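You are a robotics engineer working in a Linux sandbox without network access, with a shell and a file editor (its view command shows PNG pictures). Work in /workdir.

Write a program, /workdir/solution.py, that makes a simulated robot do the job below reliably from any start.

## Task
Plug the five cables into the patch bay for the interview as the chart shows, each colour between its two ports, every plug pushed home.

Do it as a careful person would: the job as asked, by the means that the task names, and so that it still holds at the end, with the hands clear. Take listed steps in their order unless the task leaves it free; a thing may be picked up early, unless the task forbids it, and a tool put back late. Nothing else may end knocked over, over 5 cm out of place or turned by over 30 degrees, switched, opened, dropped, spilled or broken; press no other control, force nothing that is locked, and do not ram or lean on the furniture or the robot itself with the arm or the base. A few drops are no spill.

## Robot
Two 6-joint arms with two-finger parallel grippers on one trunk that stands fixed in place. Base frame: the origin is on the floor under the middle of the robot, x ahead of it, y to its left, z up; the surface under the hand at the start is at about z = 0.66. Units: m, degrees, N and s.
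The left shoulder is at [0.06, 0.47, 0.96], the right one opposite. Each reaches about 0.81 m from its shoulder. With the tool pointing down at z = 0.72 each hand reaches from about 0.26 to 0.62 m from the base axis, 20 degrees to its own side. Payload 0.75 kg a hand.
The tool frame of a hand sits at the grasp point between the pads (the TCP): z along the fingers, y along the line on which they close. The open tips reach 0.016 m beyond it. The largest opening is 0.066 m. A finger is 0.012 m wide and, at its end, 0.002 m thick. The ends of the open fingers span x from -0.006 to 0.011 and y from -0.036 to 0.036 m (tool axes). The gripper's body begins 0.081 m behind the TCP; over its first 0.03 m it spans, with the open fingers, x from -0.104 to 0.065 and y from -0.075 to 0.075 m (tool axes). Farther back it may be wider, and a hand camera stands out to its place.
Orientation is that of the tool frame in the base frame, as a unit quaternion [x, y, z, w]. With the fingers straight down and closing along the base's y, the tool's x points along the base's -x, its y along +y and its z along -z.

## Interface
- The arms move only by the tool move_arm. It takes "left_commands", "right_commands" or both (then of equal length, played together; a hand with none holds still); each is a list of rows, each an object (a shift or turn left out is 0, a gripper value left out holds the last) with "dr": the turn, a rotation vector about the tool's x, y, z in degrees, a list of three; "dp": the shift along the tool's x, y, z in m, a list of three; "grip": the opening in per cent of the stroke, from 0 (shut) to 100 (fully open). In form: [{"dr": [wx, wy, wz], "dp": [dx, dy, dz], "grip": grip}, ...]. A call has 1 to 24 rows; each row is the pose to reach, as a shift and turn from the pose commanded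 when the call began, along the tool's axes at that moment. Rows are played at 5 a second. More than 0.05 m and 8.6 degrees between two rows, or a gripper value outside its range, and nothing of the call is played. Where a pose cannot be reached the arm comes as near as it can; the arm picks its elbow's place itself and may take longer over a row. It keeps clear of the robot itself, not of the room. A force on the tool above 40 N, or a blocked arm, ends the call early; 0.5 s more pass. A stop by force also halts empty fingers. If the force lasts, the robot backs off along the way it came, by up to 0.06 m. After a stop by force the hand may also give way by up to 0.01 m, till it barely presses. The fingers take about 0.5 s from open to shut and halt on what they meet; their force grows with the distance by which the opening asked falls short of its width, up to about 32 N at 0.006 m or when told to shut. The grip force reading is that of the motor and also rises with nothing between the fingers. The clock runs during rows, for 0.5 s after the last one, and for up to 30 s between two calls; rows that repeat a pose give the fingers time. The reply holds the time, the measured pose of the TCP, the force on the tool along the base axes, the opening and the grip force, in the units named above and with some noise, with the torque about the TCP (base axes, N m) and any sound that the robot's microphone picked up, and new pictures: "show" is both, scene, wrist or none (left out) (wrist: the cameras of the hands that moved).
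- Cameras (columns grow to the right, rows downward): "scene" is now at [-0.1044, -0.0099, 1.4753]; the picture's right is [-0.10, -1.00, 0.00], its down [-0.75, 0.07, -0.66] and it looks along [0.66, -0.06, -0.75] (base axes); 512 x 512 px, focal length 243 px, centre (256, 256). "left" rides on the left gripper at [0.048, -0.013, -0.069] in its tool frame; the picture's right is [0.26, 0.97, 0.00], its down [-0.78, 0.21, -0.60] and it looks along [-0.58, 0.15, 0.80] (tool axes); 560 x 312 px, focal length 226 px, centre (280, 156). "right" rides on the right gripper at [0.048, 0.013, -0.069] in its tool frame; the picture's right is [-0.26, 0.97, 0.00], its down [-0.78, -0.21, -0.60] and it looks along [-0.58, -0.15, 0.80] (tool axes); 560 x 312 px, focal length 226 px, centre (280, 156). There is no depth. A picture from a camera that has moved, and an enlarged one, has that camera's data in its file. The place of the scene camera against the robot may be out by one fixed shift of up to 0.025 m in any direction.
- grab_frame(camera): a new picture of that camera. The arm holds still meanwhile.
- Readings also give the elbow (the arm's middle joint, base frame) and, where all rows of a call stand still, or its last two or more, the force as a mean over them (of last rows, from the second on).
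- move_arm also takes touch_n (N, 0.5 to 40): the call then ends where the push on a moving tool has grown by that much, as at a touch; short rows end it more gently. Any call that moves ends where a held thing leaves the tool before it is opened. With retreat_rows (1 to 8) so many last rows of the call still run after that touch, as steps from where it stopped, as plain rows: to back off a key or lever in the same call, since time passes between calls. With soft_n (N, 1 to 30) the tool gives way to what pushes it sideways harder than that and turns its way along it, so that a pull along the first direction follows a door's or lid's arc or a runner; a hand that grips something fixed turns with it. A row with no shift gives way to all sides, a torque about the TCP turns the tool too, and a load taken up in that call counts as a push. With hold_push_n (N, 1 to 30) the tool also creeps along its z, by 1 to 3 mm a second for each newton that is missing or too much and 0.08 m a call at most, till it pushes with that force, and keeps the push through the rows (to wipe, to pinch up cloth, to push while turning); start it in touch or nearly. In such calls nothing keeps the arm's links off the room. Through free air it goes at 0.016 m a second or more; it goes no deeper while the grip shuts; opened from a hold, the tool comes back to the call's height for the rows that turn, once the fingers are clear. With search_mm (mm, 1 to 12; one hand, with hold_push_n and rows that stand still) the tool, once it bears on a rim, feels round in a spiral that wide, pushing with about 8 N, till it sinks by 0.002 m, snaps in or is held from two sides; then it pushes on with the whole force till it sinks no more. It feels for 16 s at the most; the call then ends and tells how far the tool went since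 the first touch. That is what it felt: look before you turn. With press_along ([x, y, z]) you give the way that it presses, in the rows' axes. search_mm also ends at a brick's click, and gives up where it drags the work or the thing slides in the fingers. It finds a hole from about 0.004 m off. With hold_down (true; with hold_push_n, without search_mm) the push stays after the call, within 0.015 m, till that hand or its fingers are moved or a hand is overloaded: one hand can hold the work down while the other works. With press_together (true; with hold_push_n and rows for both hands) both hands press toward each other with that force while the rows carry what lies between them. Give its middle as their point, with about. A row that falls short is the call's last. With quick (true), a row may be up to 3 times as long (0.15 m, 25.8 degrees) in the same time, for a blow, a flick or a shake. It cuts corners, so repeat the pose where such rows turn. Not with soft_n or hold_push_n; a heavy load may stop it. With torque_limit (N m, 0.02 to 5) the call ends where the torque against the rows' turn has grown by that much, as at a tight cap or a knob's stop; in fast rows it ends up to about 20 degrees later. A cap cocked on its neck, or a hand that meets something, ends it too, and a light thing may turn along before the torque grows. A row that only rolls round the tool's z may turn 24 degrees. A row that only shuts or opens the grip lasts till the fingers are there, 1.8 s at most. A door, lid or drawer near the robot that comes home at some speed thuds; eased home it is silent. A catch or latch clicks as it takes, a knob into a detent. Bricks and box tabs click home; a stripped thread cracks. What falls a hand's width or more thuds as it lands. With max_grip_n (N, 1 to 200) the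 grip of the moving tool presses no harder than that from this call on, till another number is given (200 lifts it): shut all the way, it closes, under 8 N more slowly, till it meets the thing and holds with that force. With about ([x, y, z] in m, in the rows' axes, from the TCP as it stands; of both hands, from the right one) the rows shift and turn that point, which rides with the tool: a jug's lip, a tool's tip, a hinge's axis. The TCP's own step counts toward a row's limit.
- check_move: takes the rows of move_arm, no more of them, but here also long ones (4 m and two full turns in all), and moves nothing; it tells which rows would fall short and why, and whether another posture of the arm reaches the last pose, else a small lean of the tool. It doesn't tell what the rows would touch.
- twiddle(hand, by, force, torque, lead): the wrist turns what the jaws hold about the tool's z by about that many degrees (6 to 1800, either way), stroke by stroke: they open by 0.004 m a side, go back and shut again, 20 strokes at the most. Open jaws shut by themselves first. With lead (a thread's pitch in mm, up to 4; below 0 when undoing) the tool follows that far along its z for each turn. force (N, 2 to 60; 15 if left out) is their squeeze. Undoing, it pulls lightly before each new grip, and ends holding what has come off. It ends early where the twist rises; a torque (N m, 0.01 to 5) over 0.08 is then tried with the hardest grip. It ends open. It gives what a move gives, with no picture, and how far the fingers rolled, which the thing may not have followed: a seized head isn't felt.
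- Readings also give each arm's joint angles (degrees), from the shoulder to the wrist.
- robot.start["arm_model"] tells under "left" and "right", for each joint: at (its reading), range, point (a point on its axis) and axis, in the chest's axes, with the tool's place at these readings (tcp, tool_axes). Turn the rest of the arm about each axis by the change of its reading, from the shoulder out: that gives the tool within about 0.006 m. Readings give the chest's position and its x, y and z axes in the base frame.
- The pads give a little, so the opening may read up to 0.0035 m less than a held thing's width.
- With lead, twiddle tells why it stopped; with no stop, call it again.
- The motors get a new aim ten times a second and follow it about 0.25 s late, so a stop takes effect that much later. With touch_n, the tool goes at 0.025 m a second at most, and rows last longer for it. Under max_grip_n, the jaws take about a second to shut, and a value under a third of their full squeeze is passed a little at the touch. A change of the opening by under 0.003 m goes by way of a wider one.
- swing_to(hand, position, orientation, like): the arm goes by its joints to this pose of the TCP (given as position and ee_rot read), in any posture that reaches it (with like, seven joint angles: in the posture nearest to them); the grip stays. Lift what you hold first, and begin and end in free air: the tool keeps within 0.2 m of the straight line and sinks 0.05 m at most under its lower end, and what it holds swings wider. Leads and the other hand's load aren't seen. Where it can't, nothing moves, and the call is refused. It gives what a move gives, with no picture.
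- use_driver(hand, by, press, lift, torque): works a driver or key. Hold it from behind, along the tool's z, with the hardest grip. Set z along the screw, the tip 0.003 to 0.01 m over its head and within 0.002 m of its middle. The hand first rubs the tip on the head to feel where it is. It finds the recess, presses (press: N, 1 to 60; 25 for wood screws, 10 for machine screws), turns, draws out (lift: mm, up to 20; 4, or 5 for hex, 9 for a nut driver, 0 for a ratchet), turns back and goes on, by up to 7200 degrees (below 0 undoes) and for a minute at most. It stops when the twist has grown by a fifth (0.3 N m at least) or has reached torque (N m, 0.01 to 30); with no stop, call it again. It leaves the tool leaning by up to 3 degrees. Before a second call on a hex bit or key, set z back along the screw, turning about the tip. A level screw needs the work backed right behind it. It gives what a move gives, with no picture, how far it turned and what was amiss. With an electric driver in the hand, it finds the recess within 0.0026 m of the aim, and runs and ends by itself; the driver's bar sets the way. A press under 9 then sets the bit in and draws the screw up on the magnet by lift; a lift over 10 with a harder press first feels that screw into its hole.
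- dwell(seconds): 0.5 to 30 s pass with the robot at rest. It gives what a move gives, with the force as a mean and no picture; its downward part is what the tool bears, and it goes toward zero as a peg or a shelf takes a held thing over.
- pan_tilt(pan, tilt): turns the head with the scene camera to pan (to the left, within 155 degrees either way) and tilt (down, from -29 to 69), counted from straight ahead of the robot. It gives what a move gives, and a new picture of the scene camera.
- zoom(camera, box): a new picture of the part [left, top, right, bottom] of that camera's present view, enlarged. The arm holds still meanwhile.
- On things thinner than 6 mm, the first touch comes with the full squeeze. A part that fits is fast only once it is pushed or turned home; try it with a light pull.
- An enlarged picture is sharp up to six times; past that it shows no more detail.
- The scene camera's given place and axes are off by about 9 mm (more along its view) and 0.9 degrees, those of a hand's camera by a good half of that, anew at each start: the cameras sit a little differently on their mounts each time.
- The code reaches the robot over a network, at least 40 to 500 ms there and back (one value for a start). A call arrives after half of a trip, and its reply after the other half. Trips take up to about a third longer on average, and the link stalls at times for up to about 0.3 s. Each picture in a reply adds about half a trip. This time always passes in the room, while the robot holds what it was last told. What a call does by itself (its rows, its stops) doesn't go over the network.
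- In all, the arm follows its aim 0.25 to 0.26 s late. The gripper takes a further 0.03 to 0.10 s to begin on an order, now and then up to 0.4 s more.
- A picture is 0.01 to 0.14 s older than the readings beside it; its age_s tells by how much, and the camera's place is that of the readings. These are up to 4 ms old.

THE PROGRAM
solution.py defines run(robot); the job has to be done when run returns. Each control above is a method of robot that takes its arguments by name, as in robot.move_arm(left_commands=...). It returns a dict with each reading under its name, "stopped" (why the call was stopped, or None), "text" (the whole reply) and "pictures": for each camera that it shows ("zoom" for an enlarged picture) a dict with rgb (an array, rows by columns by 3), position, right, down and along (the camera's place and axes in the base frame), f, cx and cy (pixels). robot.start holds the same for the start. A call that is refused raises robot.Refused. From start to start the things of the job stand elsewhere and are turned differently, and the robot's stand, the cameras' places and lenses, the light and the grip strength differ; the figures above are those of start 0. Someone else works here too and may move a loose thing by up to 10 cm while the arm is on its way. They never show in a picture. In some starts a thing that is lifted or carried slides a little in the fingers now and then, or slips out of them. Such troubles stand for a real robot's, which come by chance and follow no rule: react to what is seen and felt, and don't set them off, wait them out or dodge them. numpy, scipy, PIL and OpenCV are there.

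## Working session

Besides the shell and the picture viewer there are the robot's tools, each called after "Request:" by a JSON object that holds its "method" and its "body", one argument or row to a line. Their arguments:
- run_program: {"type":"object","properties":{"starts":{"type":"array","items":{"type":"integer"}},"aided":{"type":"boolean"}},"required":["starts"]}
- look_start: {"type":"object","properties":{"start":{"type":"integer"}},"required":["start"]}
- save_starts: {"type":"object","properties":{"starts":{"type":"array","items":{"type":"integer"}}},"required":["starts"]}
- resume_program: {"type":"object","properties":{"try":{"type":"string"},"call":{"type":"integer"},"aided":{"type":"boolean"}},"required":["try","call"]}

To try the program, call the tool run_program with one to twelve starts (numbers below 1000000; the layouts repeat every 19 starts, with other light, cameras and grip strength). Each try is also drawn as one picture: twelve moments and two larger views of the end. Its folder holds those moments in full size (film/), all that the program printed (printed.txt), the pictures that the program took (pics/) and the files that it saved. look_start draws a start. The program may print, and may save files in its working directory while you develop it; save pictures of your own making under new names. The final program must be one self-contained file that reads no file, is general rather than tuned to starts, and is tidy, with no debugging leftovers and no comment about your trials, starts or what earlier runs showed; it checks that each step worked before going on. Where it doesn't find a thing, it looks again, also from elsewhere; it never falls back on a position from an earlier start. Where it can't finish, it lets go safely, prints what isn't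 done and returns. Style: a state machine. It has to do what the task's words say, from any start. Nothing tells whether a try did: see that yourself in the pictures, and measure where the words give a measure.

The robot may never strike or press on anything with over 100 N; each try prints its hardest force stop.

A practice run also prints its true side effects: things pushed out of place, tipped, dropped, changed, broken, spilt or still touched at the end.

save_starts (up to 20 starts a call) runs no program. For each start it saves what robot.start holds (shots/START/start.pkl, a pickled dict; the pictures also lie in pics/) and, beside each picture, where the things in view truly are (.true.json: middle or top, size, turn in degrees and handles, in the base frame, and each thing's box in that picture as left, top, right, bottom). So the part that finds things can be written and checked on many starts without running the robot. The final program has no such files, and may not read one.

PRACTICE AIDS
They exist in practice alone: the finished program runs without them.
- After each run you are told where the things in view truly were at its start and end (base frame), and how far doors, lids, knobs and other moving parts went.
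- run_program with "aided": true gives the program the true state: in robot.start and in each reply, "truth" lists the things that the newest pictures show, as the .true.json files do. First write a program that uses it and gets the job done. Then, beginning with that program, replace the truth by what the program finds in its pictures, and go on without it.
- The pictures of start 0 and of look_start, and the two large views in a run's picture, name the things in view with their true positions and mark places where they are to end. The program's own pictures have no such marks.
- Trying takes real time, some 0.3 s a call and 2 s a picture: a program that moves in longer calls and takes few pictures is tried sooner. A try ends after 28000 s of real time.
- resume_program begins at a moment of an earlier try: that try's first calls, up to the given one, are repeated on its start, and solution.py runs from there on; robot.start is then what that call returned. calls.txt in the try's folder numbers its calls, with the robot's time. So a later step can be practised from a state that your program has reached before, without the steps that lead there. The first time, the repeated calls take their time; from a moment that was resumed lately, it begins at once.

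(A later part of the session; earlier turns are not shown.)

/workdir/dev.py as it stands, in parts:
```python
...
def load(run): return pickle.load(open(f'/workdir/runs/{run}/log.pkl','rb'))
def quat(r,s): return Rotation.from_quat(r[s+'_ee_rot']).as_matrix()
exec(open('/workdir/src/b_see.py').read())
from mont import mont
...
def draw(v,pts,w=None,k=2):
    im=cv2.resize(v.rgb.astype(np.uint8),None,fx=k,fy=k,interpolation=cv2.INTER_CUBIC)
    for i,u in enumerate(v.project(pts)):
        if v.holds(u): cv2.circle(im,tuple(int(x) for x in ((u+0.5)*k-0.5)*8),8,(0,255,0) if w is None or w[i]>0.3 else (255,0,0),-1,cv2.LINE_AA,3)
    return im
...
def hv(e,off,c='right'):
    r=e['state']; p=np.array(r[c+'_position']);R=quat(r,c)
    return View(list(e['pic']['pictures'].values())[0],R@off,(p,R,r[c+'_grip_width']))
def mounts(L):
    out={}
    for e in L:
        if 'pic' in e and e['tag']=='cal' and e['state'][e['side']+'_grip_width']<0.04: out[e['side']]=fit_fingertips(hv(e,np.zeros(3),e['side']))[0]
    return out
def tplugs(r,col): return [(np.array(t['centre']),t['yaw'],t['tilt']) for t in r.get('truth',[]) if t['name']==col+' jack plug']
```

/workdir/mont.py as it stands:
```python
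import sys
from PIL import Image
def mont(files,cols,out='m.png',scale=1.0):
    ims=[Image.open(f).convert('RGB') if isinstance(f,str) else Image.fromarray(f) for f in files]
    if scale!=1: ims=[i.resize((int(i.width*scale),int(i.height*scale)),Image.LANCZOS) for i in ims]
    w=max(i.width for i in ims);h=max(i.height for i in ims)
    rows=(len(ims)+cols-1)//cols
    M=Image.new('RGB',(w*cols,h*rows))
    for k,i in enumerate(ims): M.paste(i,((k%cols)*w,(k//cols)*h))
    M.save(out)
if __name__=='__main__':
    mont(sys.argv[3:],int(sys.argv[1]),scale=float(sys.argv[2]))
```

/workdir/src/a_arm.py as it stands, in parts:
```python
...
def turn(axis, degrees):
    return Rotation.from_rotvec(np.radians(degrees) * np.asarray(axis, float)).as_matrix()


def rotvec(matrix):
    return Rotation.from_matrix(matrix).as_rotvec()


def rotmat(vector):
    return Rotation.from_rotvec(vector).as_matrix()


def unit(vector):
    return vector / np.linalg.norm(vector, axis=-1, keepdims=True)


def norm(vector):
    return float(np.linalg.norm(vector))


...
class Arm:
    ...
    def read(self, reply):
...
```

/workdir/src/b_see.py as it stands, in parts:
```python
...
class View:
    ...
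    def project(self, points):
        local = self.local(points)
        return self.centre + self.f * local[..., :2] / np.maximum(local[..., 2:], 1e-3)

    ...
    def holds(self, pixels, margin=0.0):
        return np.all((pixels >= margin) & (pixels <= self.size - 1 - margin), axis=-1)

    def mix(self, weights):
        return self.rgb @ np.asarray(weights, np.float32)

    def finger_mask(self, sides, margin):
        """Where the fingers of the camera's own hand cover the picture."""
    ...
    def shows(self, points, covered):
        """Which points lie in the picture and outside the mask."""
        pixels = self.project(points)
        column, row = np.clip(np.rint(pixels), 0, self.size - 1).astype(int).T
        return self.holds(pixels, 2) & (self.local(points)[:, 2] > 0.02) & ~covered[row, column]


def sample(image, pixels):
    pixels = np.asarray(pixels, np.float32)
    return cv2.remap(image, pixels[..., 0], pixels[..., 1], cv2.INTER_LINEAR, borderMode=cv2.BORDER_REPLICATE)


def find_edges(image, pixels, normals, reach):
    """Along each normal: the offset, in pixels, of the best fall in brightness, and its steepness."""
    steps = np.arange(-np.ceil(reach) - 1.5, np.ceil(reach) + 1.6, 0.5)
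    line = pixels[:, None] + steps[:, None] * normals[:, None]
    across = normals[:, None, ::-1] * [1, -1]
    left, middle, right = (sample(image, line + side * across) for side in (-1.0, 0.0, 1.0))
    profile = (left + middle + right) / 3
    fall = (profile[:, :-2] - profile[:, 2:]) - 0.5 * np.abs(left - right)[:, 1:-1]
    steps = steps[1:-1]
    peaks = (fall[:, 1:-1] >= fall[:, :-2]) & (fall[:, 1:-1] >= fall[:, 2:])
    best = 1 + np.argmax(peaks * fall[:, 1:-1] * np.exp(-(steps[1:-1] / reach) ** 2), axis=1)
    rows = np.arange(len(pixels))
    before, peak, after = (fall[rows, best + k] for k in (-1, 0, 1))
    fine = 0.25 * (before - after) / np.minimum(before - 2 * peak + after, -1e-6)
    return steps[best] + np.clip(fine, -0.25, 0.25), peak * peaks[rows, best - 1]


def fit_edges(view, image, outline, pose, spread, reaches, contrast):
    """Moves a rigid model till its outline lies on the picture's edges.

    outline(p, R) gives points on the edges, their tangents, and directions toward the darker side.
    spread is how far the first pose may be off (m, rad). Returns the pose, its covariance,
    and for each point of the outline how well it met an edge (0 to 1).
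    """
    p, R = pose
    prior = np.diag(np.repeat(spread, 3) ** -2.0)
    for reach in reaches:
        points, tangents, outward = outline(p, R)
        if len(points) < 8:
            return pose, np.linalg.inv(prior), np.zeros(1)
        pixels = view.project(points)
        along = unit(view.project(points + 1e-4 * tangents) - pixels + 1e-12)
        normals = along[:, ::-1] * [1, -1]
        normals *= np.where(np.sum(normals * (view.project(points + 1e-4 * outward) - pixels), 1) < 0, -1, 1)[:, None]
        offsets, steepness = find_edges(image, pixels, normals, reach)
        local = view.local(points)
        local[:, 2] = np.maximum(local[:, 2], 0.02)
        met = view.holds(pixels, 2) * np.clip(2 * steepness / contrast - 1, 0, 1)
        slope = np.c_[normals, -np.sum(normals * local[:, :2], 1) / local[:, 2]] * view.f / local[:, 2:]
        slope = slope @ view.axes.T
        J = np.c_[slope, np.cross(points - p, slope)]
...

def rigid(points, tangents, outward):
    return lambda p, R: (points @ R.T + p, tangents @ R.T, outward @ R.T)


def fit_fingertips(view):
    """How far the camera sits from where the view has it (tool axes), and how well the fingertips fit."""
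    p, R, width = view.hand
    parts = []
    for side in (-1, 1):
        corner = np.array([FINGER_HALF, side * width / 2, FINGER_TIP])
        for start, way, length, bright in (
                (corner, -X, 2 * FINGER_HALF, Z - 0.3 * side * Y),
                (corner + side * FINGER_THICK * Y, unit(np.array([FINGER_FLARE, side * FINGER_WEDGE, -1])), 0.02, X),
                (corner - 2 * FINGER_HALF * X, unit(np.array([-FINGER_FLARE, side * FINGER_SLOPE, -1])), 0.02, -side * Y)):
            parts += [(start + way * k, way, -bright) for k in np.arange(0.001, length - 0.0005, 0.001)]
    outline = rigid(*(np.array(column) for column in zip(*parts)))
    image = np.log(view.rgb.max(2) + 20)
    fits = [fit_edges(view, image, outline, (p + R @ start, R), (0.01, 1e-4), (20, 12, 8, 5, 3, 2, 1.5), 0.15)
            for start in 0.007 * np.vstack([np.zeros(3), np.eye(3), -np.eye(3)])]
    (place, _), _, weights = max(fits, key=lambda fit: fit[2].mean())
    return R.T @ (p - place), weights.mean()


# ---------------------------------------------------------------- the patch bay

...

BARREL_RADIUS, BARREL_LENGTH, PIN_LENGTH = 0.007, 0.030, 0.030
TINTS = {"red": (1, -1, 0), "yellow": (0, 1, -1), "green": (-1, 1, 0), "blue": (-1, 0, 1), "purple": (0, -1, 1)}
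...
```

View /workdir/m.png

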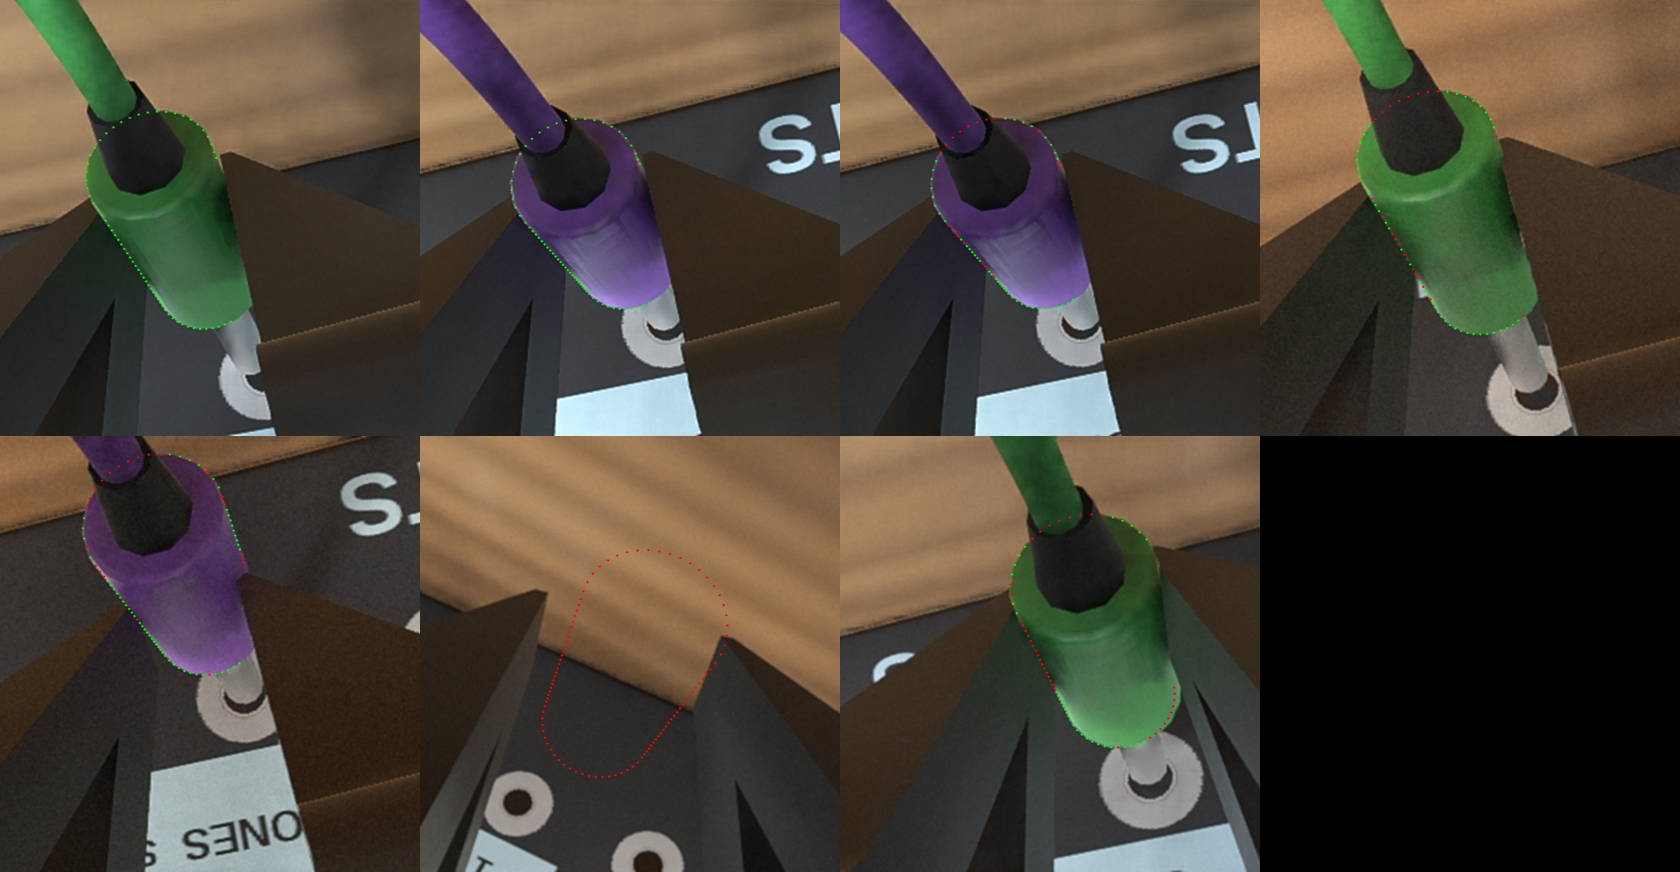

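```bash
cd /workdir; cat > t4.py <<'EOF'
from dev import *
L=load('010_start25')
g=lambda i:list(L[i]['pic']['pictures'].values())[0]['rgb']
print([t for t in L[65]['pic']['truth'] if 'green jack' in t['name']])
print(L[65]['pic']['text'][:600])
L2=load('010_start22')
g2=lambda i:list(L2[i]['pic']['pictures'].values())[0]['rgb']
ims=[cv2.resize(x,None,fx=5,fy=5,interpolation=cv2.INTER_CUBIC) for x in (g(13)[130:260,270:390],g(65)[150:280,290:410],g2(65)[180:310,250:370])]
mont(ims,3)
EOF
python t4.py
```

```text
[{'name': 'green jack plug', 'centre': [0.396, -0.15, 0.705], 'size': [0.014, 0.014, 0.07], 'yaw': -90.0, 'tilt': 90, 'foot_top_z': [0.698, 0.712]}, {'name': 'green jack plug', 'centre': [0.539, -0.443, 0.672], 'size': [0.014, 0.014, 0.07], 'yaw': -121.0, 'tilt': 89, 'foot_top_z': [0.663, 0.68]}]
2.60 times; it has an f, cx and cy of its own
```

View /workdir/m.png

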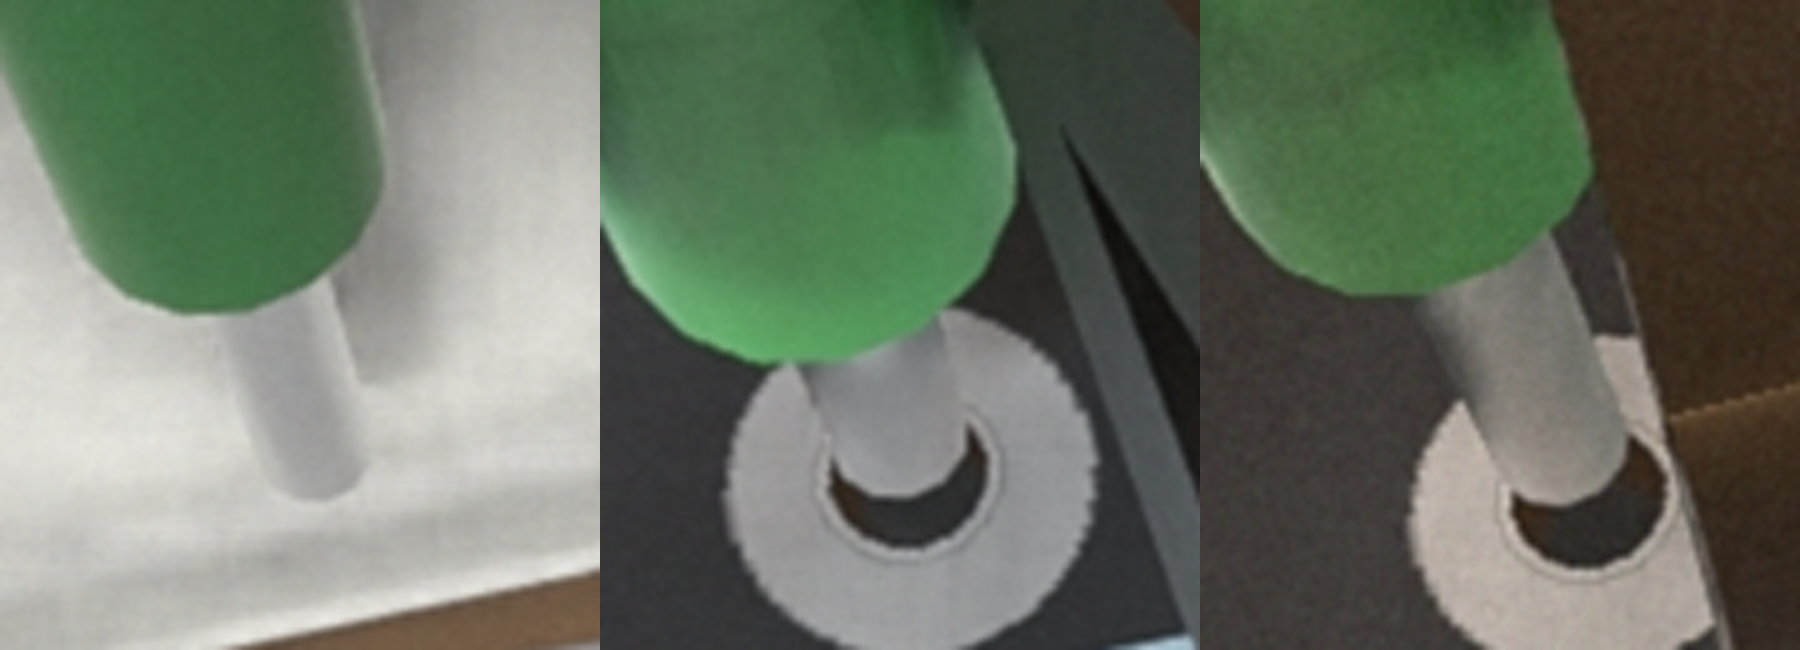

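```bash
cd /workdir; grep -h micro runs/010_start*/printed.txt | sed 's/, /,/g' | cut -c1-170; grep -h -A14 "al \[" runs/010_start25/printed.txt | head -24 | cut -c1-200; cat runs/010_start25/calls.txt | sed -n 30,36p | cut -c1-200
```

```text
micro x [[0.7,-0.5,0.0],[1.7,0.5,0.9],[3.2,0.3,0.8],[3.9,0.6,0.8],[4.7,1.0,1.2],[5.2,1.3,1.4],[6.8,0.2,1.3]]
micro z [[7.3,0.2,1.4],[7.2,0.2,1.3],[7.1,0.3,1.3],[7.0,0.3,1.2],[6.9,0.2,1.2],[6.7,0.0,1.2],[6.7,-0.2,1.3]]
micro y [[6.6,-0.6,1.1],[7.3,0.5,2.4],[7.9,1.1,3.1],[8.0,1.5,3.4],[8.2,3.6,4.8],[8.3,3.8,4.9],[9.2,5.5,6.5]]
micro -z [[9.1,6.9,7.1],[9.0,6.9,6.6],[8.8,6.5,5.2],[9.1,6.4,4.4],[9.2,6.4,3.9],[9.3,6.4,3.5],[9.2,6.5,1.7]]
micro x [[8.9,6.4,0.7],[9.0,6.6,0.7],[9.4,7.2,1.3],[9.9,7.5,1.6],[11.7,7.4,1.4],[12.2,7.4,1.2],[12.7,7.4,0.9]]
micro x [[0.4,-0.1,-0.1],[2.6,-0.1,-0.2],[3.7,-0.3,-1.0],[4.7,-0.6,-1.1],[5.4,-0.4,-0.9],[6.7,-0.6,-0.6],[7.6,-0.4,-0.5]]
micro z [[7.3,-0.4,-0.8],[7.2,-0.5,-0.9],[6.9,-1.2,-1.2],[6.7,-1.2,-1.3],[6.3,-0.9,-1.2],[6.3,-0.8,-1.1],[6.0,-1.1,-1.2]]
micro y [[5.9,-1.3,-1.1],[6.9,-0.8,-0.5],[7.1,-0.5,-0.1],[6.6,0.5,-0.1],[7.1,2.0,0.7],[7.8,4.2,2.2],[8.2,4.8,2.5]]
micro -z [[8.1,5.4,2.8],[8.2,5.6,2.9],[8.8,5.8,3.3],[9.0,5.9,3.4],[9.0,6.0,2.6],[9.4,6.1,2.5],[9.3,5.7,1.1]]
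micro x [[9.6,5.8,0.6],[10.0,6.6,-0.5],[11.1,6.5,-0.4],[12.4,6.4,-0.2],[12.6,6.5,-0.2],[13.6,6.7,-0.5],[14.5,6.7,-0.4]]
micro x [[1.3,0.8,0.4],[2.3,0.5,0.4],[3.4,0.1,0.2],[4.6,0.7,0.4],[4.7,0.8,0.4],[5.6,0.3,0.0],[7.6,-0.2,0.4]]
micro z [[7.7,0.4,0.4],[7.6,0.5,0.3],[7.2,0.4,0.1],[7.3,0.5,0.2],[7.2,0.5,0.2],[6.8,0.0,0.3],[6.7,-0.4,0.5]]
micro y [[6.8,-0.4,0.7],[6.7,-0.6,0.8],[7.2,-0.1,1.5],[7.9,1.5,2.4],[8.8,3.5,3.7],[9.0,3.8,3.9],[8.7,5.2,4.5]]
micro -z [[8.7,5.5,4.7],[9.0,5.8,4.9],[9.1,6.1,5.0],[9.4,6.4,5.3],[9.4,6.7,2.8],[9.9,7.2,2.4],[10.2,7.6,2.2]]
micro x [[9.9,7.5,1.5],[9.9,7.7,1.5],[10.0,7.8,1.4],[11.5,7.1,1.1],[11.9,6.8,0.7],[12.7,7.8,1.5],[13.5,7.4,0.9]]
   al [ 0.384 -0.147  0.705] 2.0 -2 err [12.  -4.2  1.2]
   al [ 0.397 -0.15   0.706] 1.0 0 err [-1.  -0.6 -1. ]
   al [ 0.396 -0.151  0.706] 0.0 1 err [-0.   1.  -1.6]
   al [ 0.395 -0.15   0.704] 0.0 0 err [1. 0. 1.]
   al [ 0.396 -0.15   0.705] 0.0 0 err [-0.  0.  0.]
   F0 [2.6 1.3 0.8] [ 0.1  0.1 -0.1] f [-2. -2.  2.] (array([ 0.399, -0.149,  0.706]), -1.0, 0) 
   F0 [5.6 1.  0.8] [ 0.1  0.1 -0.1] f [-3. -2.  1.] (array([ 0.402, -0.149,  0.706]), -1.0, 0) 
   F1 [9.8 0.2 0.4] [ 0.3  0.4 -0.2] f [-2. -2.  1.] (array([ 0.406, -0.15 ,  0.706]), -1.0, -1) 
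   F2 [12.8 -0.1  0.4] [-0.1  0.3 -0. ] f [-4. -3.  0.] (array([ 0.409, -0.15 ,  0.705]), 0.0, -1) 
   F3 [17.3  0.5  0.3] [-0.   0.  -0.3] f [-4. -3.  1.] (array([ 0.414, -0.15 ,  0.705]), -1.0, -1) 
   F4 [21.4  0.5  0.2] [-0.   0.3 -0.4] f [-8. -3.  2.] (array([ 0.418, -0.149,  0.705]), -1.0, -1) 
   F4 [22.3  0.8  0.1] [-0.1  0.4 -0.3] f [-10.  -5.   4.] (array([ 0.419, -0.149,  0.705]), -1.0, 0) 
   F6 [23.3  1.2 -0.4] [ 0.1  0.2 -0.4] f [-16.  -6.   3.] (array([ 0.42 , -0.149,  0.705]), -1.0, 0) 
   F6 [24.2  0.8 -0.5] [-0.2  0.1 -0.1] f [-12.  -4.   2.] (array([ 0.421, -0.149,  0.705]), -1.0, 0) 
   F8 [28.1  0.5  0. ] [-0.1  0.1  0.1] f [-12.  -4.  -1.] (array([ 0.425, -0.15 ,  0.705]), -1.0, -1) 
   F8 [32.7  0.6  0. ] [-0.2  0.1  0.3] f [-11.  -5.  -1.] (array([ 0.429, -0.15 ,  0.705]), -1.0, -1) snap
   eased [33.1  0.1  0.2] [-0.3  0.3  0.3] f [-1. -2.  1.] (array([ 0.43 , -0.15 ,  0.705]), -1.0, -1) 
   off [ 6.4  4.3 36.4] [-0.2  0.5 -0.1] f [ 1.  3. -2.] (array([ 0.43 , -0.15 ,  0.705]), 0.0, 0) 
===== purple 10
--
   al [ 0.559 -0.482  0.672] 8.0 0 err [-163.   255.1   33. ]
   al [ 0.559 -0.482  0.672] 8.0 0 err [-163.   255.1   33. ]
   al [ 0.559 -0.482  0.672] 8.0 0 err [-163.   255.1   33. ]
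   al [ 0.559 -0.482  0.672] 8.0 0 err [-163.   255.1   33. ]
30 44.3 s move_arm
31 45.5 s move_arm
32 46.7 s move_arm
33 47.9 s move_arm
34 49.0 s move_arm
35 50.2 s move_arm
36 51.4 s move_arm
```

```bash
cd /workdir; python - <<'EOF'
s=open('src/b_see.py').read()
a=s.index('def find_edges'); b=s.index('def rigid')
s=s[:a]+'''def find_edges(image, pixels, normals, reach):
    """Along each normal: the offset, in pixels, of the best edge, and its steepness.

    In a grey image an edge is a fall in brightness, in a colour image any change.
    """
    steps = np.arange(-np.ceil(reach) - 1.5, np.ceil(reach) + 1.6, 0.5)
    line = pixels[:, None] + steps[:, None] * normals[:, None]
    across = normals[:, None, ::-1] * [1, -1]
    left, middle, right = (sample(image, line + side * across) for side in (-1.0, 0.0, 1.0))
    profile = (left + middle + right) / 3
    fall, skew = profile[:, :-2] - profile[:, 2:], (left - right)[:, 1:-1]
    if image.ndim == 3:
        fall, skew = np.linalg.norm(fall, axis=2), np.linalg.norm(skew, axis=2)
    fall, steps = fall - 0.5 * np.abs(skew), steps[1:-1]
    peaks = (fall[:, 1:-1] >= fall[:, :-2]) & (fall[:, 1:-1] >= fall[:, 2:])
    best = 1 + np.argmax(peaks * fall[:, 1:-1] * np.exp(-(steps[1:-1] / reach) ** 2), axis=1)
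    rows = np.arange(len(pixels))
    before, peak, after = (fall[rows, best + k] for k in (-1, 0, 1))
    fine = 0.25 * (before - after) / np.minimum(before - 2 * peak + after, -1e-6)
    return steps[best] + np.clip(fine, -0.25, 0.25), peak * peaks[rows, best - 1]


class Fit:
    """A model's pose, how well it is known (covariance), and how well each point of its outline met an edge."""

    def __init__(self, p, R, doubt, met=np.zeros(1)):
        self.p, self.R, self.doubt, self.met = p, R, doubt, met

    @classmethod
    def guess(cls, p, R, shift, twist, axes=np.eye(3)):
        """A pose that may be off by shift (m) and twist (degrees) along the axes."""
        spread = np.kron(np.eye(2), axes) * np.r_[np.ones(3) * shift, np.ones(3) * np.radians(twist)]
        return cls(np.asarray(p, float), R, spread @ spread.T)

    def scatter(self, count):
        """This pose and others that are as likely."""
        steps = np.random.default_rng(0).multivariate_normal(np.zeros(6), self.doubt, count - 1)
        return [self] + [Fit(self.p + step[:3], rotmat(step[3:]) @ self.R, self.doubt) for step in steps]


def fit_edges(view, image, outline, prior, reaches, contrast, start=None):
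    """Moves a rigid model till its outline lies on the picture's edges.

    outline(p, R) gives points on the edges, their tangents, and directions toward the darker side.
    """
    p, R = (start or prior).p, (start or prior).R
    known = np.linalg.inv(prior.doubt)
    for reach in reaches:
        points, tangents, outward = outline(p, R)
        if len(points) < 8:
            return Fit(prior.p, prior.R, prior.doubt)
        pixels = view.project(points)
        along = unit(view.project(points + 1e-4 * tangents) - pixels + 1e-12)
        normals = along[:, ::-1] * [1, -1]
        normals *= np.where(np.sum(normals * (view.project(points + 1e-4 * outward) - pixels), 1) < 0, -1, 1)[:, None]
        offsets, steepness = find_edges(image, pixels, normals, reach)
        local = view.local(points)
        local[:, 2] = np.maximum(local[:, 2], 0.02)
        strong = view.holds(pixels, 2) * np.clip(2 * steepness / contrast - 1, 0, 1)
        slope = np.c_[normals, -np.sum(normals * local[:, :2], 1) / local[:, 2]] * view.f / local[:, 2:]
        slope = slope @ view.axes.T
        J = np.c_[slope, np.cross(points - p, slope)]
        drift = np.r_[p - prior.p, rotvec(R @ prior.R.T)]
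        step = np.zeros(6)
        for width in (reach, 0.6 * reach, 0.4 * reach):
            met = strong * np.clip(1 - ((offsets - J @ step) / max(width, 1.5)) ** 2, 0, 1) ** 2
            scaled = J * (met / (0.5 * reach) ** 2)[:, None]
            information = scaled.T @ J + known
            step = np.linalg.solve(information, scaled.T @ offsets - known @ drift)
        p, R = p + step[:3], rotmat(step[3:]) @ R
    return Fit(p, R, np.linalg.inv(information), met)


'''+s[b:]
a=s.index('    fits = [fit_edges(view, image, outline, (p + R'); b=s.index('# ---------------------------------------------------------------- the patch bay')
s=s[:a]+'''    prior = Fit.guess(p, R, 0.007, 0.01)
    fits = [fit_edges(view, image, outline, prior, (20, 12, 8, 5, 3, 2, 1.5), 0.15, start) for start in prior.scatter(8)]
    best = max(fits, key=lambda fit: fit.met.mean())
    return R.T @ (p - best.p), best.met.mean()


'''+s[b:]
a=s.index('BARREL_RADIUS, BARREL_LENGTH, PIN_LENGTH')
s=s[:a]+'''# A plug's frame lies amid its barrel, x toward the tip.
BARREL_RADIUS, BARREL_END, PIN_RADIUS, PIN_TIP = 0.007, 0.015, 0.003175, 0.045
RELIEF = ((-0.016, 0.005), (-0.019, 0.0047), (-0.022, 0.0043), (-0.025, 0.004))
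# For each colour: its hue, how far that may stray, and a mix of red, green and blue in which it stands out.
COLOURS = {"red": (0, 14, (1, -2, 1)), "yellow": (49, 11, (-1, 2, -1)), "green": (125, 35, (-1, 2, -1)),
           "blue": (220, 20, (-1.4, 0, 1.4)), "purple": (272, 22, (1, -2, 1))}


def frame_along(axis):
    side = unit(np.cross(Z + 0.01 * Y, axis))
    return np.column_stack([axis, side, np.cross(axis, side)])


def cylinder_outline(eye, radius, first, last, count):
    """Points, tangents and outer sides of the outline of a cylinder along x, seen from eye."""
    toward = unit(eye * [0, 1, 1] + 1e-9)
    aside = np.cross(X, toward)
    graze = np.arccos(np.clip(radius / (eye @ toward + 1e-9), 0, 1))
    spokes = lambda angles: np.outer(np.cos(angles), toward) + np.outer(np.sin(angles), aside)
    parts = []
    for side, end in ((-1, first), (1, last)):
        spoke = spokes(np.full(count, side * graze))
        stations = np.linspace(first + 0.0015, last - 0.0015, count)[:, None] * X
        parts.append((stations + radius * spoke, np.tile(X, (count, 1)), spoke))
        facing = side * (eye[0] - end) > 0
        spoke = spokes(np.linspace(graze, 2 * np.pi - graze, count) if facing else np.linspace(-graze, graze, count))
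        parts.append((end * X + radius * spoke, np.cross(X, spoke), spoke + side * X))
    return [np.vstack(column) for column in zip(*parts)]


def plug_outline(view, covered, with_pin):
    """The outline of a plug, less what the plug itself or the mask hides."""
    def outline(p, R):
        eye = (view.origin - p) @ R
        parts = [cylinder_outline(eye, BARREL_RADIUS, -BARREL_END, BARREL_END, 24)]
        discs = list(RELIEF)
        if with_pin:
            pin = cylinder_outline(eye, PIN_RADIUS, BARREL_END, PIN_TIP, 16)
            parts.append([column[pin[0][:, 0] > BARREL_END + 0.001] for column in pin])
            discs.append((BARREL_END - 1e-5, BARREL_RADIUS + 0.0004))
        points, tangents, outward = (np.vstack(column) for column in zip(*parts))
        free = view.shows(points @ R.T + p, covered)
        for station, radius in discs:
            share = (station - eye[0]) / (points[:, 0] - eye[0] + 1e-9)
            passing = np.linalg.norm((eye + share[:, None] * (points - eye))[:, 1:], axis=1)
            free &= ~((share > 0) & (share < 0.99) & (passing < radius))
        return points[free] @ R.T + p, tangents[free] @ R.T, outward[free] @ R.T
    return outline


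def fit_plug(view, colour, prior, covered, tries):
    """The plug of that colour near the prior pose: first by its colour, then by all its edges."""
    scale = view.f / max(view.local(prior.p)[2], 0.03)
    reaches = np.maximum(2.0, scale * np.array([4, 3, 2, 1.5, 1, 0.6]) / 1000)
    image, outline = view.mix(COLOURS[colour][2]), plug_outline(view, covered, False)
    fits = [fit_edges(view, image, outline, prior, reaches, 12, start) for start in prior.scatter(tries)]
    rough = max(fits, key=lambda fit: fit.met.sum())
    reaches = np.maximum(1.5, scale * np.array([1, 0.8, 0.6, 0.4, 0.3]) / 1000)
    fine = fit_edges(view, np.sqrt(view.rgb + 5), plug_outline(view, covered, True), prior, reaches, 0.6, rough)
    fine.coloured = rough.met.sum()
    return fine
'''
open('src/b_see.py','w').write(s)
EOF
cat > t6.py <<'EOF'
from dev import *
import time
if __name__=='__main__':
  ims=[]
  for run in ('010_start11','010_start22','010_start25'):
    L=load(run); M=mounts(L); k=-1
    for e in L:
        if e.get('tag')=='high': k+=1; col=['green','purple','yellow','blue'][k]
        if 'pic' in e and e['tag'] in('liftz','raisedz','prez','seatedz'):
            v=hv(e,M[e['side']],e['side']); p,R,w=v.hand
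            if not 0.009<w<0.016: continue
            lean=np.radians([30,38,34,34][k]); t=time.time()
            cov=v.finger_mask((1,),0.0003)
            f=fit_plug(v,col,Fit.guess(p+R@[0,0,0.011],frame_along(R@[-np.cos(lean),0,np.sin(lean)]),(0.005,0.001,0.004),(2,7,2),R),cov,12)
            ax=R.T@f.R[:,0]; c=R.T@(f.p-p)
            print(run[-2:],col,e['tag'],w,'c',(c*1000).round(1),'lean %.1f yaw %.1f'%(np.degrees(np.arctan2(ax[2],-ax[0])),np.degrees(ax[1])),'tip',((c+0.045*ax)*1000).round(1),int(f.coloured),int(f.met.sum()),len(f.met),'%.2f'%(time.time()-t))
            P=plug_outline(v,cov,True)(f.p,f.R)[0]
            if e['tag'] in('prez','raisedz'): ims.append(draw(v,P,f.met if len(f.met)==len(P) else None)[:,330:830])
  mont(ims[:10],5,scale=0.75)
EOF
python t6.py
```

```text
11 green liftz 0.0128 c [1.8 0.4 5.9] lean 31.9 yaw -3.1 tip [-36.4  -2.   29.7] 33 45 68 0.07
11 green raisedz 0.0128 c [0.8 0.6 6.5] lean 31.1 yaw -2.3 tip [-37.7  -1.2  29.7] 41 43 63 0.06
11 green prez 0.0127 c [1.3 0.6 6. ] lean 31.3 yaw -1.4 tip [-37.1  -0.5  29.4] 44 44 63 0.06
11 green seatedz 0.0127 c [1.2 0.5 5.7] lean 31.9 yaw -1.7 tip [-37.   -0.9  29.5] 39 41 67 0.06
11 purple liftz 0.0132 c [1.3 0.5 7.9] lean 40.1 yaw -1.9 tip [-33.1  -1.   36.9] 36 53 64 0.06
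11 purple raisedz 0.0132 c [0.6 0.6 9. ] lean 39.5 yaw -1.6 tip [-34.1  -0.6  37.5] 39 48 58 0.06
11 purple prez 0.0132 c [1.  0.7 7.7] lean 40.0 yaw -2.3 tip [-33.4  -1.2  36.6] 43 48 60 0.06
11 purple prez 0.0132 c [0.9 0.5 7.4] lean 39.8 yaw -2.4 tip [-33.7  -1.4  36.2] 40 50 63 0.06
11 purple seatedz 0.0129 c [1.1 0.6 7.9] lean 38.9 yaw -1.9 tip [-33.9  -0.8  36.1] 44 47 60 0.06
22 green liftz 0.0129 c [0.3 0.  9. ] lean 34.3 yaw -2.6 tip [-36.9  -2.   34.3] 31 44 83 0.06
22 green raisedz 0.0129 c [-0.7  0.3  8.5] lean 28.7 yaw -2.5 tip [-40.1  -1.6  30.1] 39 54 80 0.06
22 green prez 0.0126 c [-0.9  0.4  9. ] lean 28.0 yaw -1.3 tip [-40.7  -0.6  30.1] 40 42 72 0.06
22 green seatedz 0.0126 c [-0.4  0.7  8.1] lean 29.1 yaw -2.0 tip [-39.7  -0.9  30. ] 36 38 71 0.06
22 purple liftz 0.0126 c [ 7.5  0.9 15.7] lean 42.3 yaw -1.6 tip [-25.8  -0.4  45.9] 42 61 83 0.06
22 purple raisedz 0.0126 c [ 7.2  0.6 14.4] lean 41.8 yaw -1.4 tip [-26.3  -0.5  44.3] 41 58 83 0.07
22 purple prez 0.0126 c [ 6.4  1.  14.5] lean 41.9 yaw -1.7 tip [-27.1  -0.3  44.5] 51 54 78 0.07
25 green liftz 0.0128 c [-2.9  0.4 11.6] lean 33.4 yaw 0.5 tip [-40.5   0.7  36.3] 28 44 85 0.06
25 green raisedz 0.0128 c [-3.3  0.4 11.3] lean 33.3 yaw 0.8 tip [-40.9   1.   36. ] 34 58 84 0.06
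25 green prez 0.0128 c [-2.4  0.3 10.2] lean 33.9 yaw -0.1 tip [-39.8   0.2  35.3] 32 42 86 0.06
25 green seatedz 0.0128 c [-1.5 -0.1  9.2] lean 36.0 yaw -1.0 tip [-37.8  -0.8  35.6] 35 35 88 0.06
```

View /workdir/m.png

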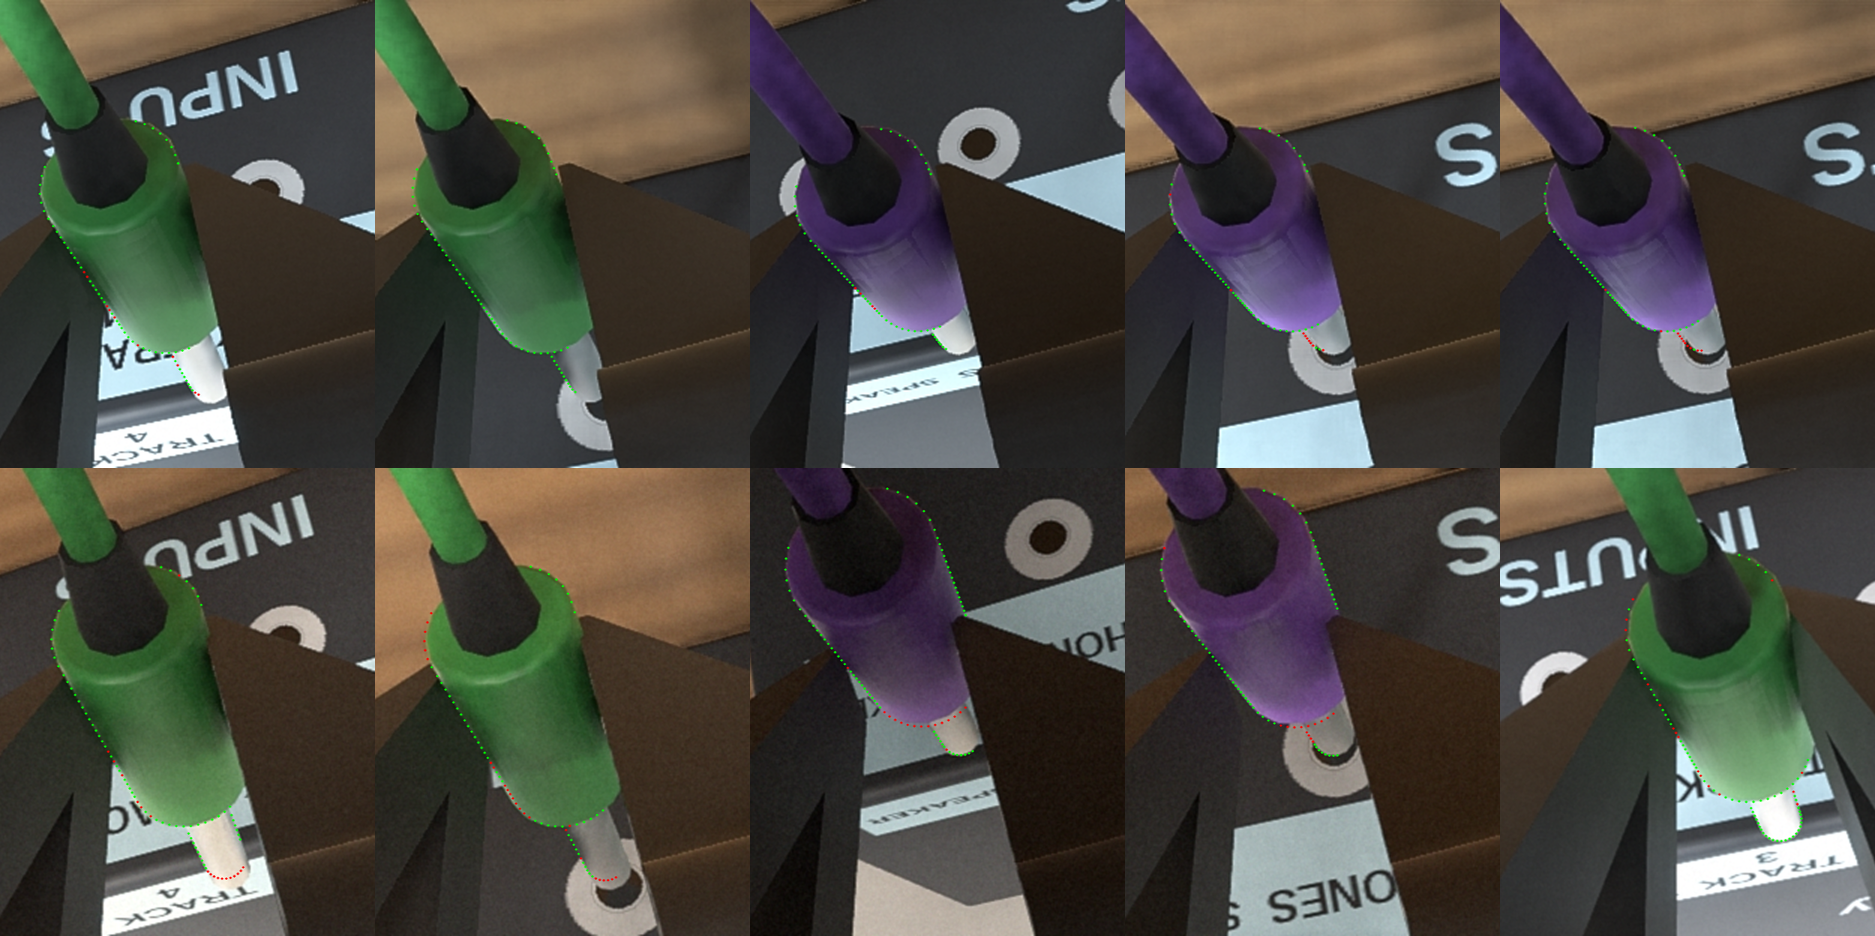

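```bash
cd /workdir; cat > t7.py <<'EOF'
import dev
from dev import *
D=[]
for run in ('010_start11','010_start22','010_start25'):
    L=load(run); M=mounts(L); k=-1
    for e in L:
        if e.get('tag')=='high': k+=1; col=['green','purple','yellow','blue'][k]
        if 'pic' in e and e['tag'] in('liftz','raisedz','prez','nearz'):
            v=hv(e,M[e['side']],e['side']); p,R,w=v.hand
            lean=np.radians([30,38,34,34][k])
            if e['tag']=='nearz':
                cov=v.finger_mask((1,-1),0.0005)
                c,yaw,_=min(tplugs(e['pic'],col),key=lambda t:abs(t[0][1])); ax=turn(Z,(yaw+180)%180-90)@X
                pr=Fit.guess(c-0.01*ax,frame_along(ax),0.007,6); f=fit_plug(v,col,pr,cov,40)
            elif 0.009<w<0.016:
                cov=v.finger_mask((1,),0.0003)
                pr=Fit.guess(p+R@[0,0,0.011],frame_along(R@[-np.cos(lean),0,np.sin(lean)]),(0.005,0.001,0.004),(2,7,2),R); f=fit_plug(v,col,pr,cov,12)
            else: continue
            if f.coloured>25: D.append((v,np.sqrt(v.rgb+5),cov,pr,f,run[-2:]+col+e['tag']))
print(len(D))
def fits(x):
    dev.BARREL_RADIUS=0.0069; dev.BARREL_END,dev.PIN_RADIUS,dev.PIN_TIP=np.array(x)/1000
    return [fit_edges(v,im,plug_outline(v,cov,True),pr,(7,5,4,3,2,1.5),0.6,f) for v,im,cov,pr,f,_ in D]
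cost=lambda x:-np.mean([f.met.mean() for f in fits(x)])
for end in (13.5,14,14.5,15):
    print(end,[round(-cost([end,3.0,tip]),3) for tip in (43,44,45,46,47,48)])
o=optimize.minimize(cost,[14.2,3.0,45],method='Nelder-Mead',options=dict(maxfev=70,initial_simplex=np.array([14.2,3,45])+np.vstack([np.zeros(3),np.diag([.4,.2,1])]))); print(o.x,o.fun)
ims=[]
for d,f in zip(D,fits(o.x)):
    v=d[0];p,R,w=v.hand; ax=R.T@f.R[:,0]; c=R.T@(f.p-p)
    print(d[-1],'c',(c*1000).round(1),'lean %.1f yaw %.1f'%(np.degrees(np.arctan2(ax[2],-ax[0])),np.degrees(ax[1])),'tip',((c+o.x[2]/1000*ax)*1000).round(1),int(f.met.sum()),len(f.met))
    P=plug_outline(v,d[2],True)(f.p,f.R)[0]; ims.append(draw(v,P,f.met if len(f.met)==len(P) else None)[:,330:830])
mont(ims[::2][:10],5,scale=0.75)
EOF
python t7.py
```

```text
25
13.5 [np.float64(0.748), np.float64(0.741), np.float64(0.728), np.float64(0.718), np.float64(0.712), np.float64(0.705)]
14 [np.float64(0.729), np.float64(0.727), np.float64(0.725), np.float64(0.72), np.float64(0.716), np.float64(0.702)]
14.5 [np.float64(0.688), np.float64(0.69), np.float64(0.7), np.float64(0.71), np.float64(0.714), np.float64(0.706)]
15 [np.float64(0.665), np.float64(0.659), np.float64(0.66), np.float64(0.668), np.float64(0.68), np.float64(0.691)]
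[13.7976  2.8957 45.5819] -0.7323663734295153
11greennearz c [-0.1  8.2 32.1] lean 32.6 yaw 1.5 tip [-38.5   9.4  56.6] 72 88
11greenliftz c [2.8 0.9 4. ] lean 30.3 yaw -2.4 tip [-36.5  -1.   27. ] 45 65
11greenraisedz c [2.1 1.  4.3] lean 29.1 yaw -1.8 tip [-37.7  -0.4  26.5] 43 61
11greenprez c [2.5 0.9 4.2] lean 29.5 yaw -1.0 tip [-37.2   0.2  26.6] 52 60
11purplenearz c [-2.1  5.1 31.8] lean 38.8 yaw 1.1 tip [-37.7   6.   60.4] 88 108
11purpleliftz c [2.5 0.8 6. ] lean 38.8 yaw -1.2 tip [-33.   -0.2  34.6] 53 63
11purpleraisedz c [1.9 1.  7. ] lean 38.1 yaw -1.1 tip [-34.    0.1  35.1] 48 58
11purpleprez c [2.4 1.2 5.5] lean 38.7 yaw -1.4 tip [-33.2   0.1  34. ] 50 59
11purpleprez c [2.2 1.1 5.2] lean 38.7 yaw -1.6 tip [-33.3  -0.2  33.7] 54 61
11yellownearz c [ 6.2 13.3 34.4] lean 38.4 yaw 7.4 tip [-29.2  19.2  62.4] 72 115
22greennearz c [-1.4  7.7 35.9] lean 33.8 yaw 3.5 tip [-39.2  10.5  61.2] 71 99
22greenliftz c [1.5 0.5 6.9] lean 33.0 yaw -2.1 tip [-36.7  -1.2  31.7] 45 85
22greenraisedz c [0.6 0.7 6.5] lean 26.7 yaw -2.2 tip [-40.1  -1.1  27. ] 52 81
22greenprez c [0.3 0.8 6.8] lean 26.6 yaw -1.2 tip [-40.4  -0.1  27.2] 54 69
22purplenearz c [ 7.4  9.5 44.9] lean 40.7 yaw 3.5 tip [-27.1  12.3  74.6] 89 105
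22purpleliftz c [ 8.5  1.2 13.9] lean 40.5 yaw -1.0 tip [-26.2   0.3  43.5] 68 84
22purpleraisedz c [ 8.4  0.8 12.5] lean 41.5 yaw -1.5 tip [-25.7  -0.4  42.7] 73 85
22purpleprez c [ 7.7  1.2 12.6] lean 41.7 yaw -1.8 tip [-26.4  -0.2  42.9] 69 81
22yellownearz c [-4.   5.1 34.9] lean 31.0 yaw -1.7 tip [-43.1   3.8  58.4] 36 118
25greennearz c [-1.9 -3.4 40.2] lean 34.9 yaw -1.1 tip [-39.3  -4.2  66.2] 83 118
25greenliftz c [-0.4  0.7  7.2] lean 34.4 yaw 0.5 tip [-38.    1.1  33. ] 47 84
25greenraisedz c [-1.4  0.8  7.9] lean 34.0 yaw 0.3 tip [-39.2   1.1  33.4] 60 83
25greenprez c [-0.6  0.6  7.2] lean 34.4 yaw -0.4 tip [-38.3   0.3  33. ] 49 84
25purplenearz c [ 7.1 -0.4 47.5] lean 41.0 yaw -1.2 tip [-27.3  -1.4  77.5] 90 120
25bluenearz c [ 17.9 -29.3  28.5] lean 33.7 yaw -8.4 tip [-19.7 -35.9  53.5] 64 109
```

```bash
cd /workdir; cat > t4.py <<'EOF'
from dev import *
for run in ('008_start0','008_start3','009_start0'):
    L=load(run)
    out=[]
    for i,e in enumerate(L):
        r=e.get('pic') or e.get('r') or {}
        for c,p in r.get('pictures',{}).items(): out.append((i,e['tag'],c,int(p['f'])))
    print(run,out)
EOF
python t4.py | cut -c1-1200
```

```text
008_start0 [(1, 'over', 'left', 226), (2, 'over', 'left', 226), (4, 'grip', 'left', 226), (7, 'give', 'left', 226), (8, 'take', 'right', 226), (9, 'take', 'right', 226), (10, 'taken', 'right', 226), (14, 'raised', 'right', 226), (15, 'low', 'right', 226), (25, 'zoom', 'zoom', 1130), (26, 'own', 'right', 226), (28, 'zoom', 'zoom', 1130), (29, 'zoom', 'zoom', 1130)]
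008_start3 [(1, 'over', 'left', 226), (2, 'over', 'left', 226), (4, 'grip', 'left', 226), (7, 'give', 'left', 226), (8, 'take', 'right', 226), (9, 'take', 'right', 226), (10, 'taken', 'right', 226), (14, 'raised', 'right', 226), (15, 'low', 'right', 226), (21, 'zoom', 'zoom', 1120), (22, 'own', 'right', 226), (29, 'zoom', 'zoom', 1120), (30, 'zoom', 'zoom', 1120)]
009_start0 [(2, 'hover', 'right', 226), (4, 'near', 'right', 226), (6, 'down', 'right', 226), (9, 'lift', 'right', 226), (11, 'raised', 'right', 226), (17, 'pre', 'right', 226), (18, 'prez', 'zoom', 673), (25, 'post', 'right', 226), (26, 'postz', 'zoom', 673), (43, 'end', 'right', 226), (44, 'endz', 'zoom', 673)]
```

```bash
cd /workdir; cat > t4.py <<'EOF'
from dev import *
ims=[]
for run,idx in (('008_start0',(7,8,9,25)),('008_start3',(8,21))):
    L=load(run)
    for i in idx:
        e=L[i]; r=e.get('pic') or e.get('r'); ims.append(cv2.resize(list(r['pictures'].values())[0]['rgb'],None,fx=1.5,fy=1.5,interpolation=cv2.INTER_CUBIC))
mont(ims,2)
EOF
python t4.py
```

```text
(no output)
```

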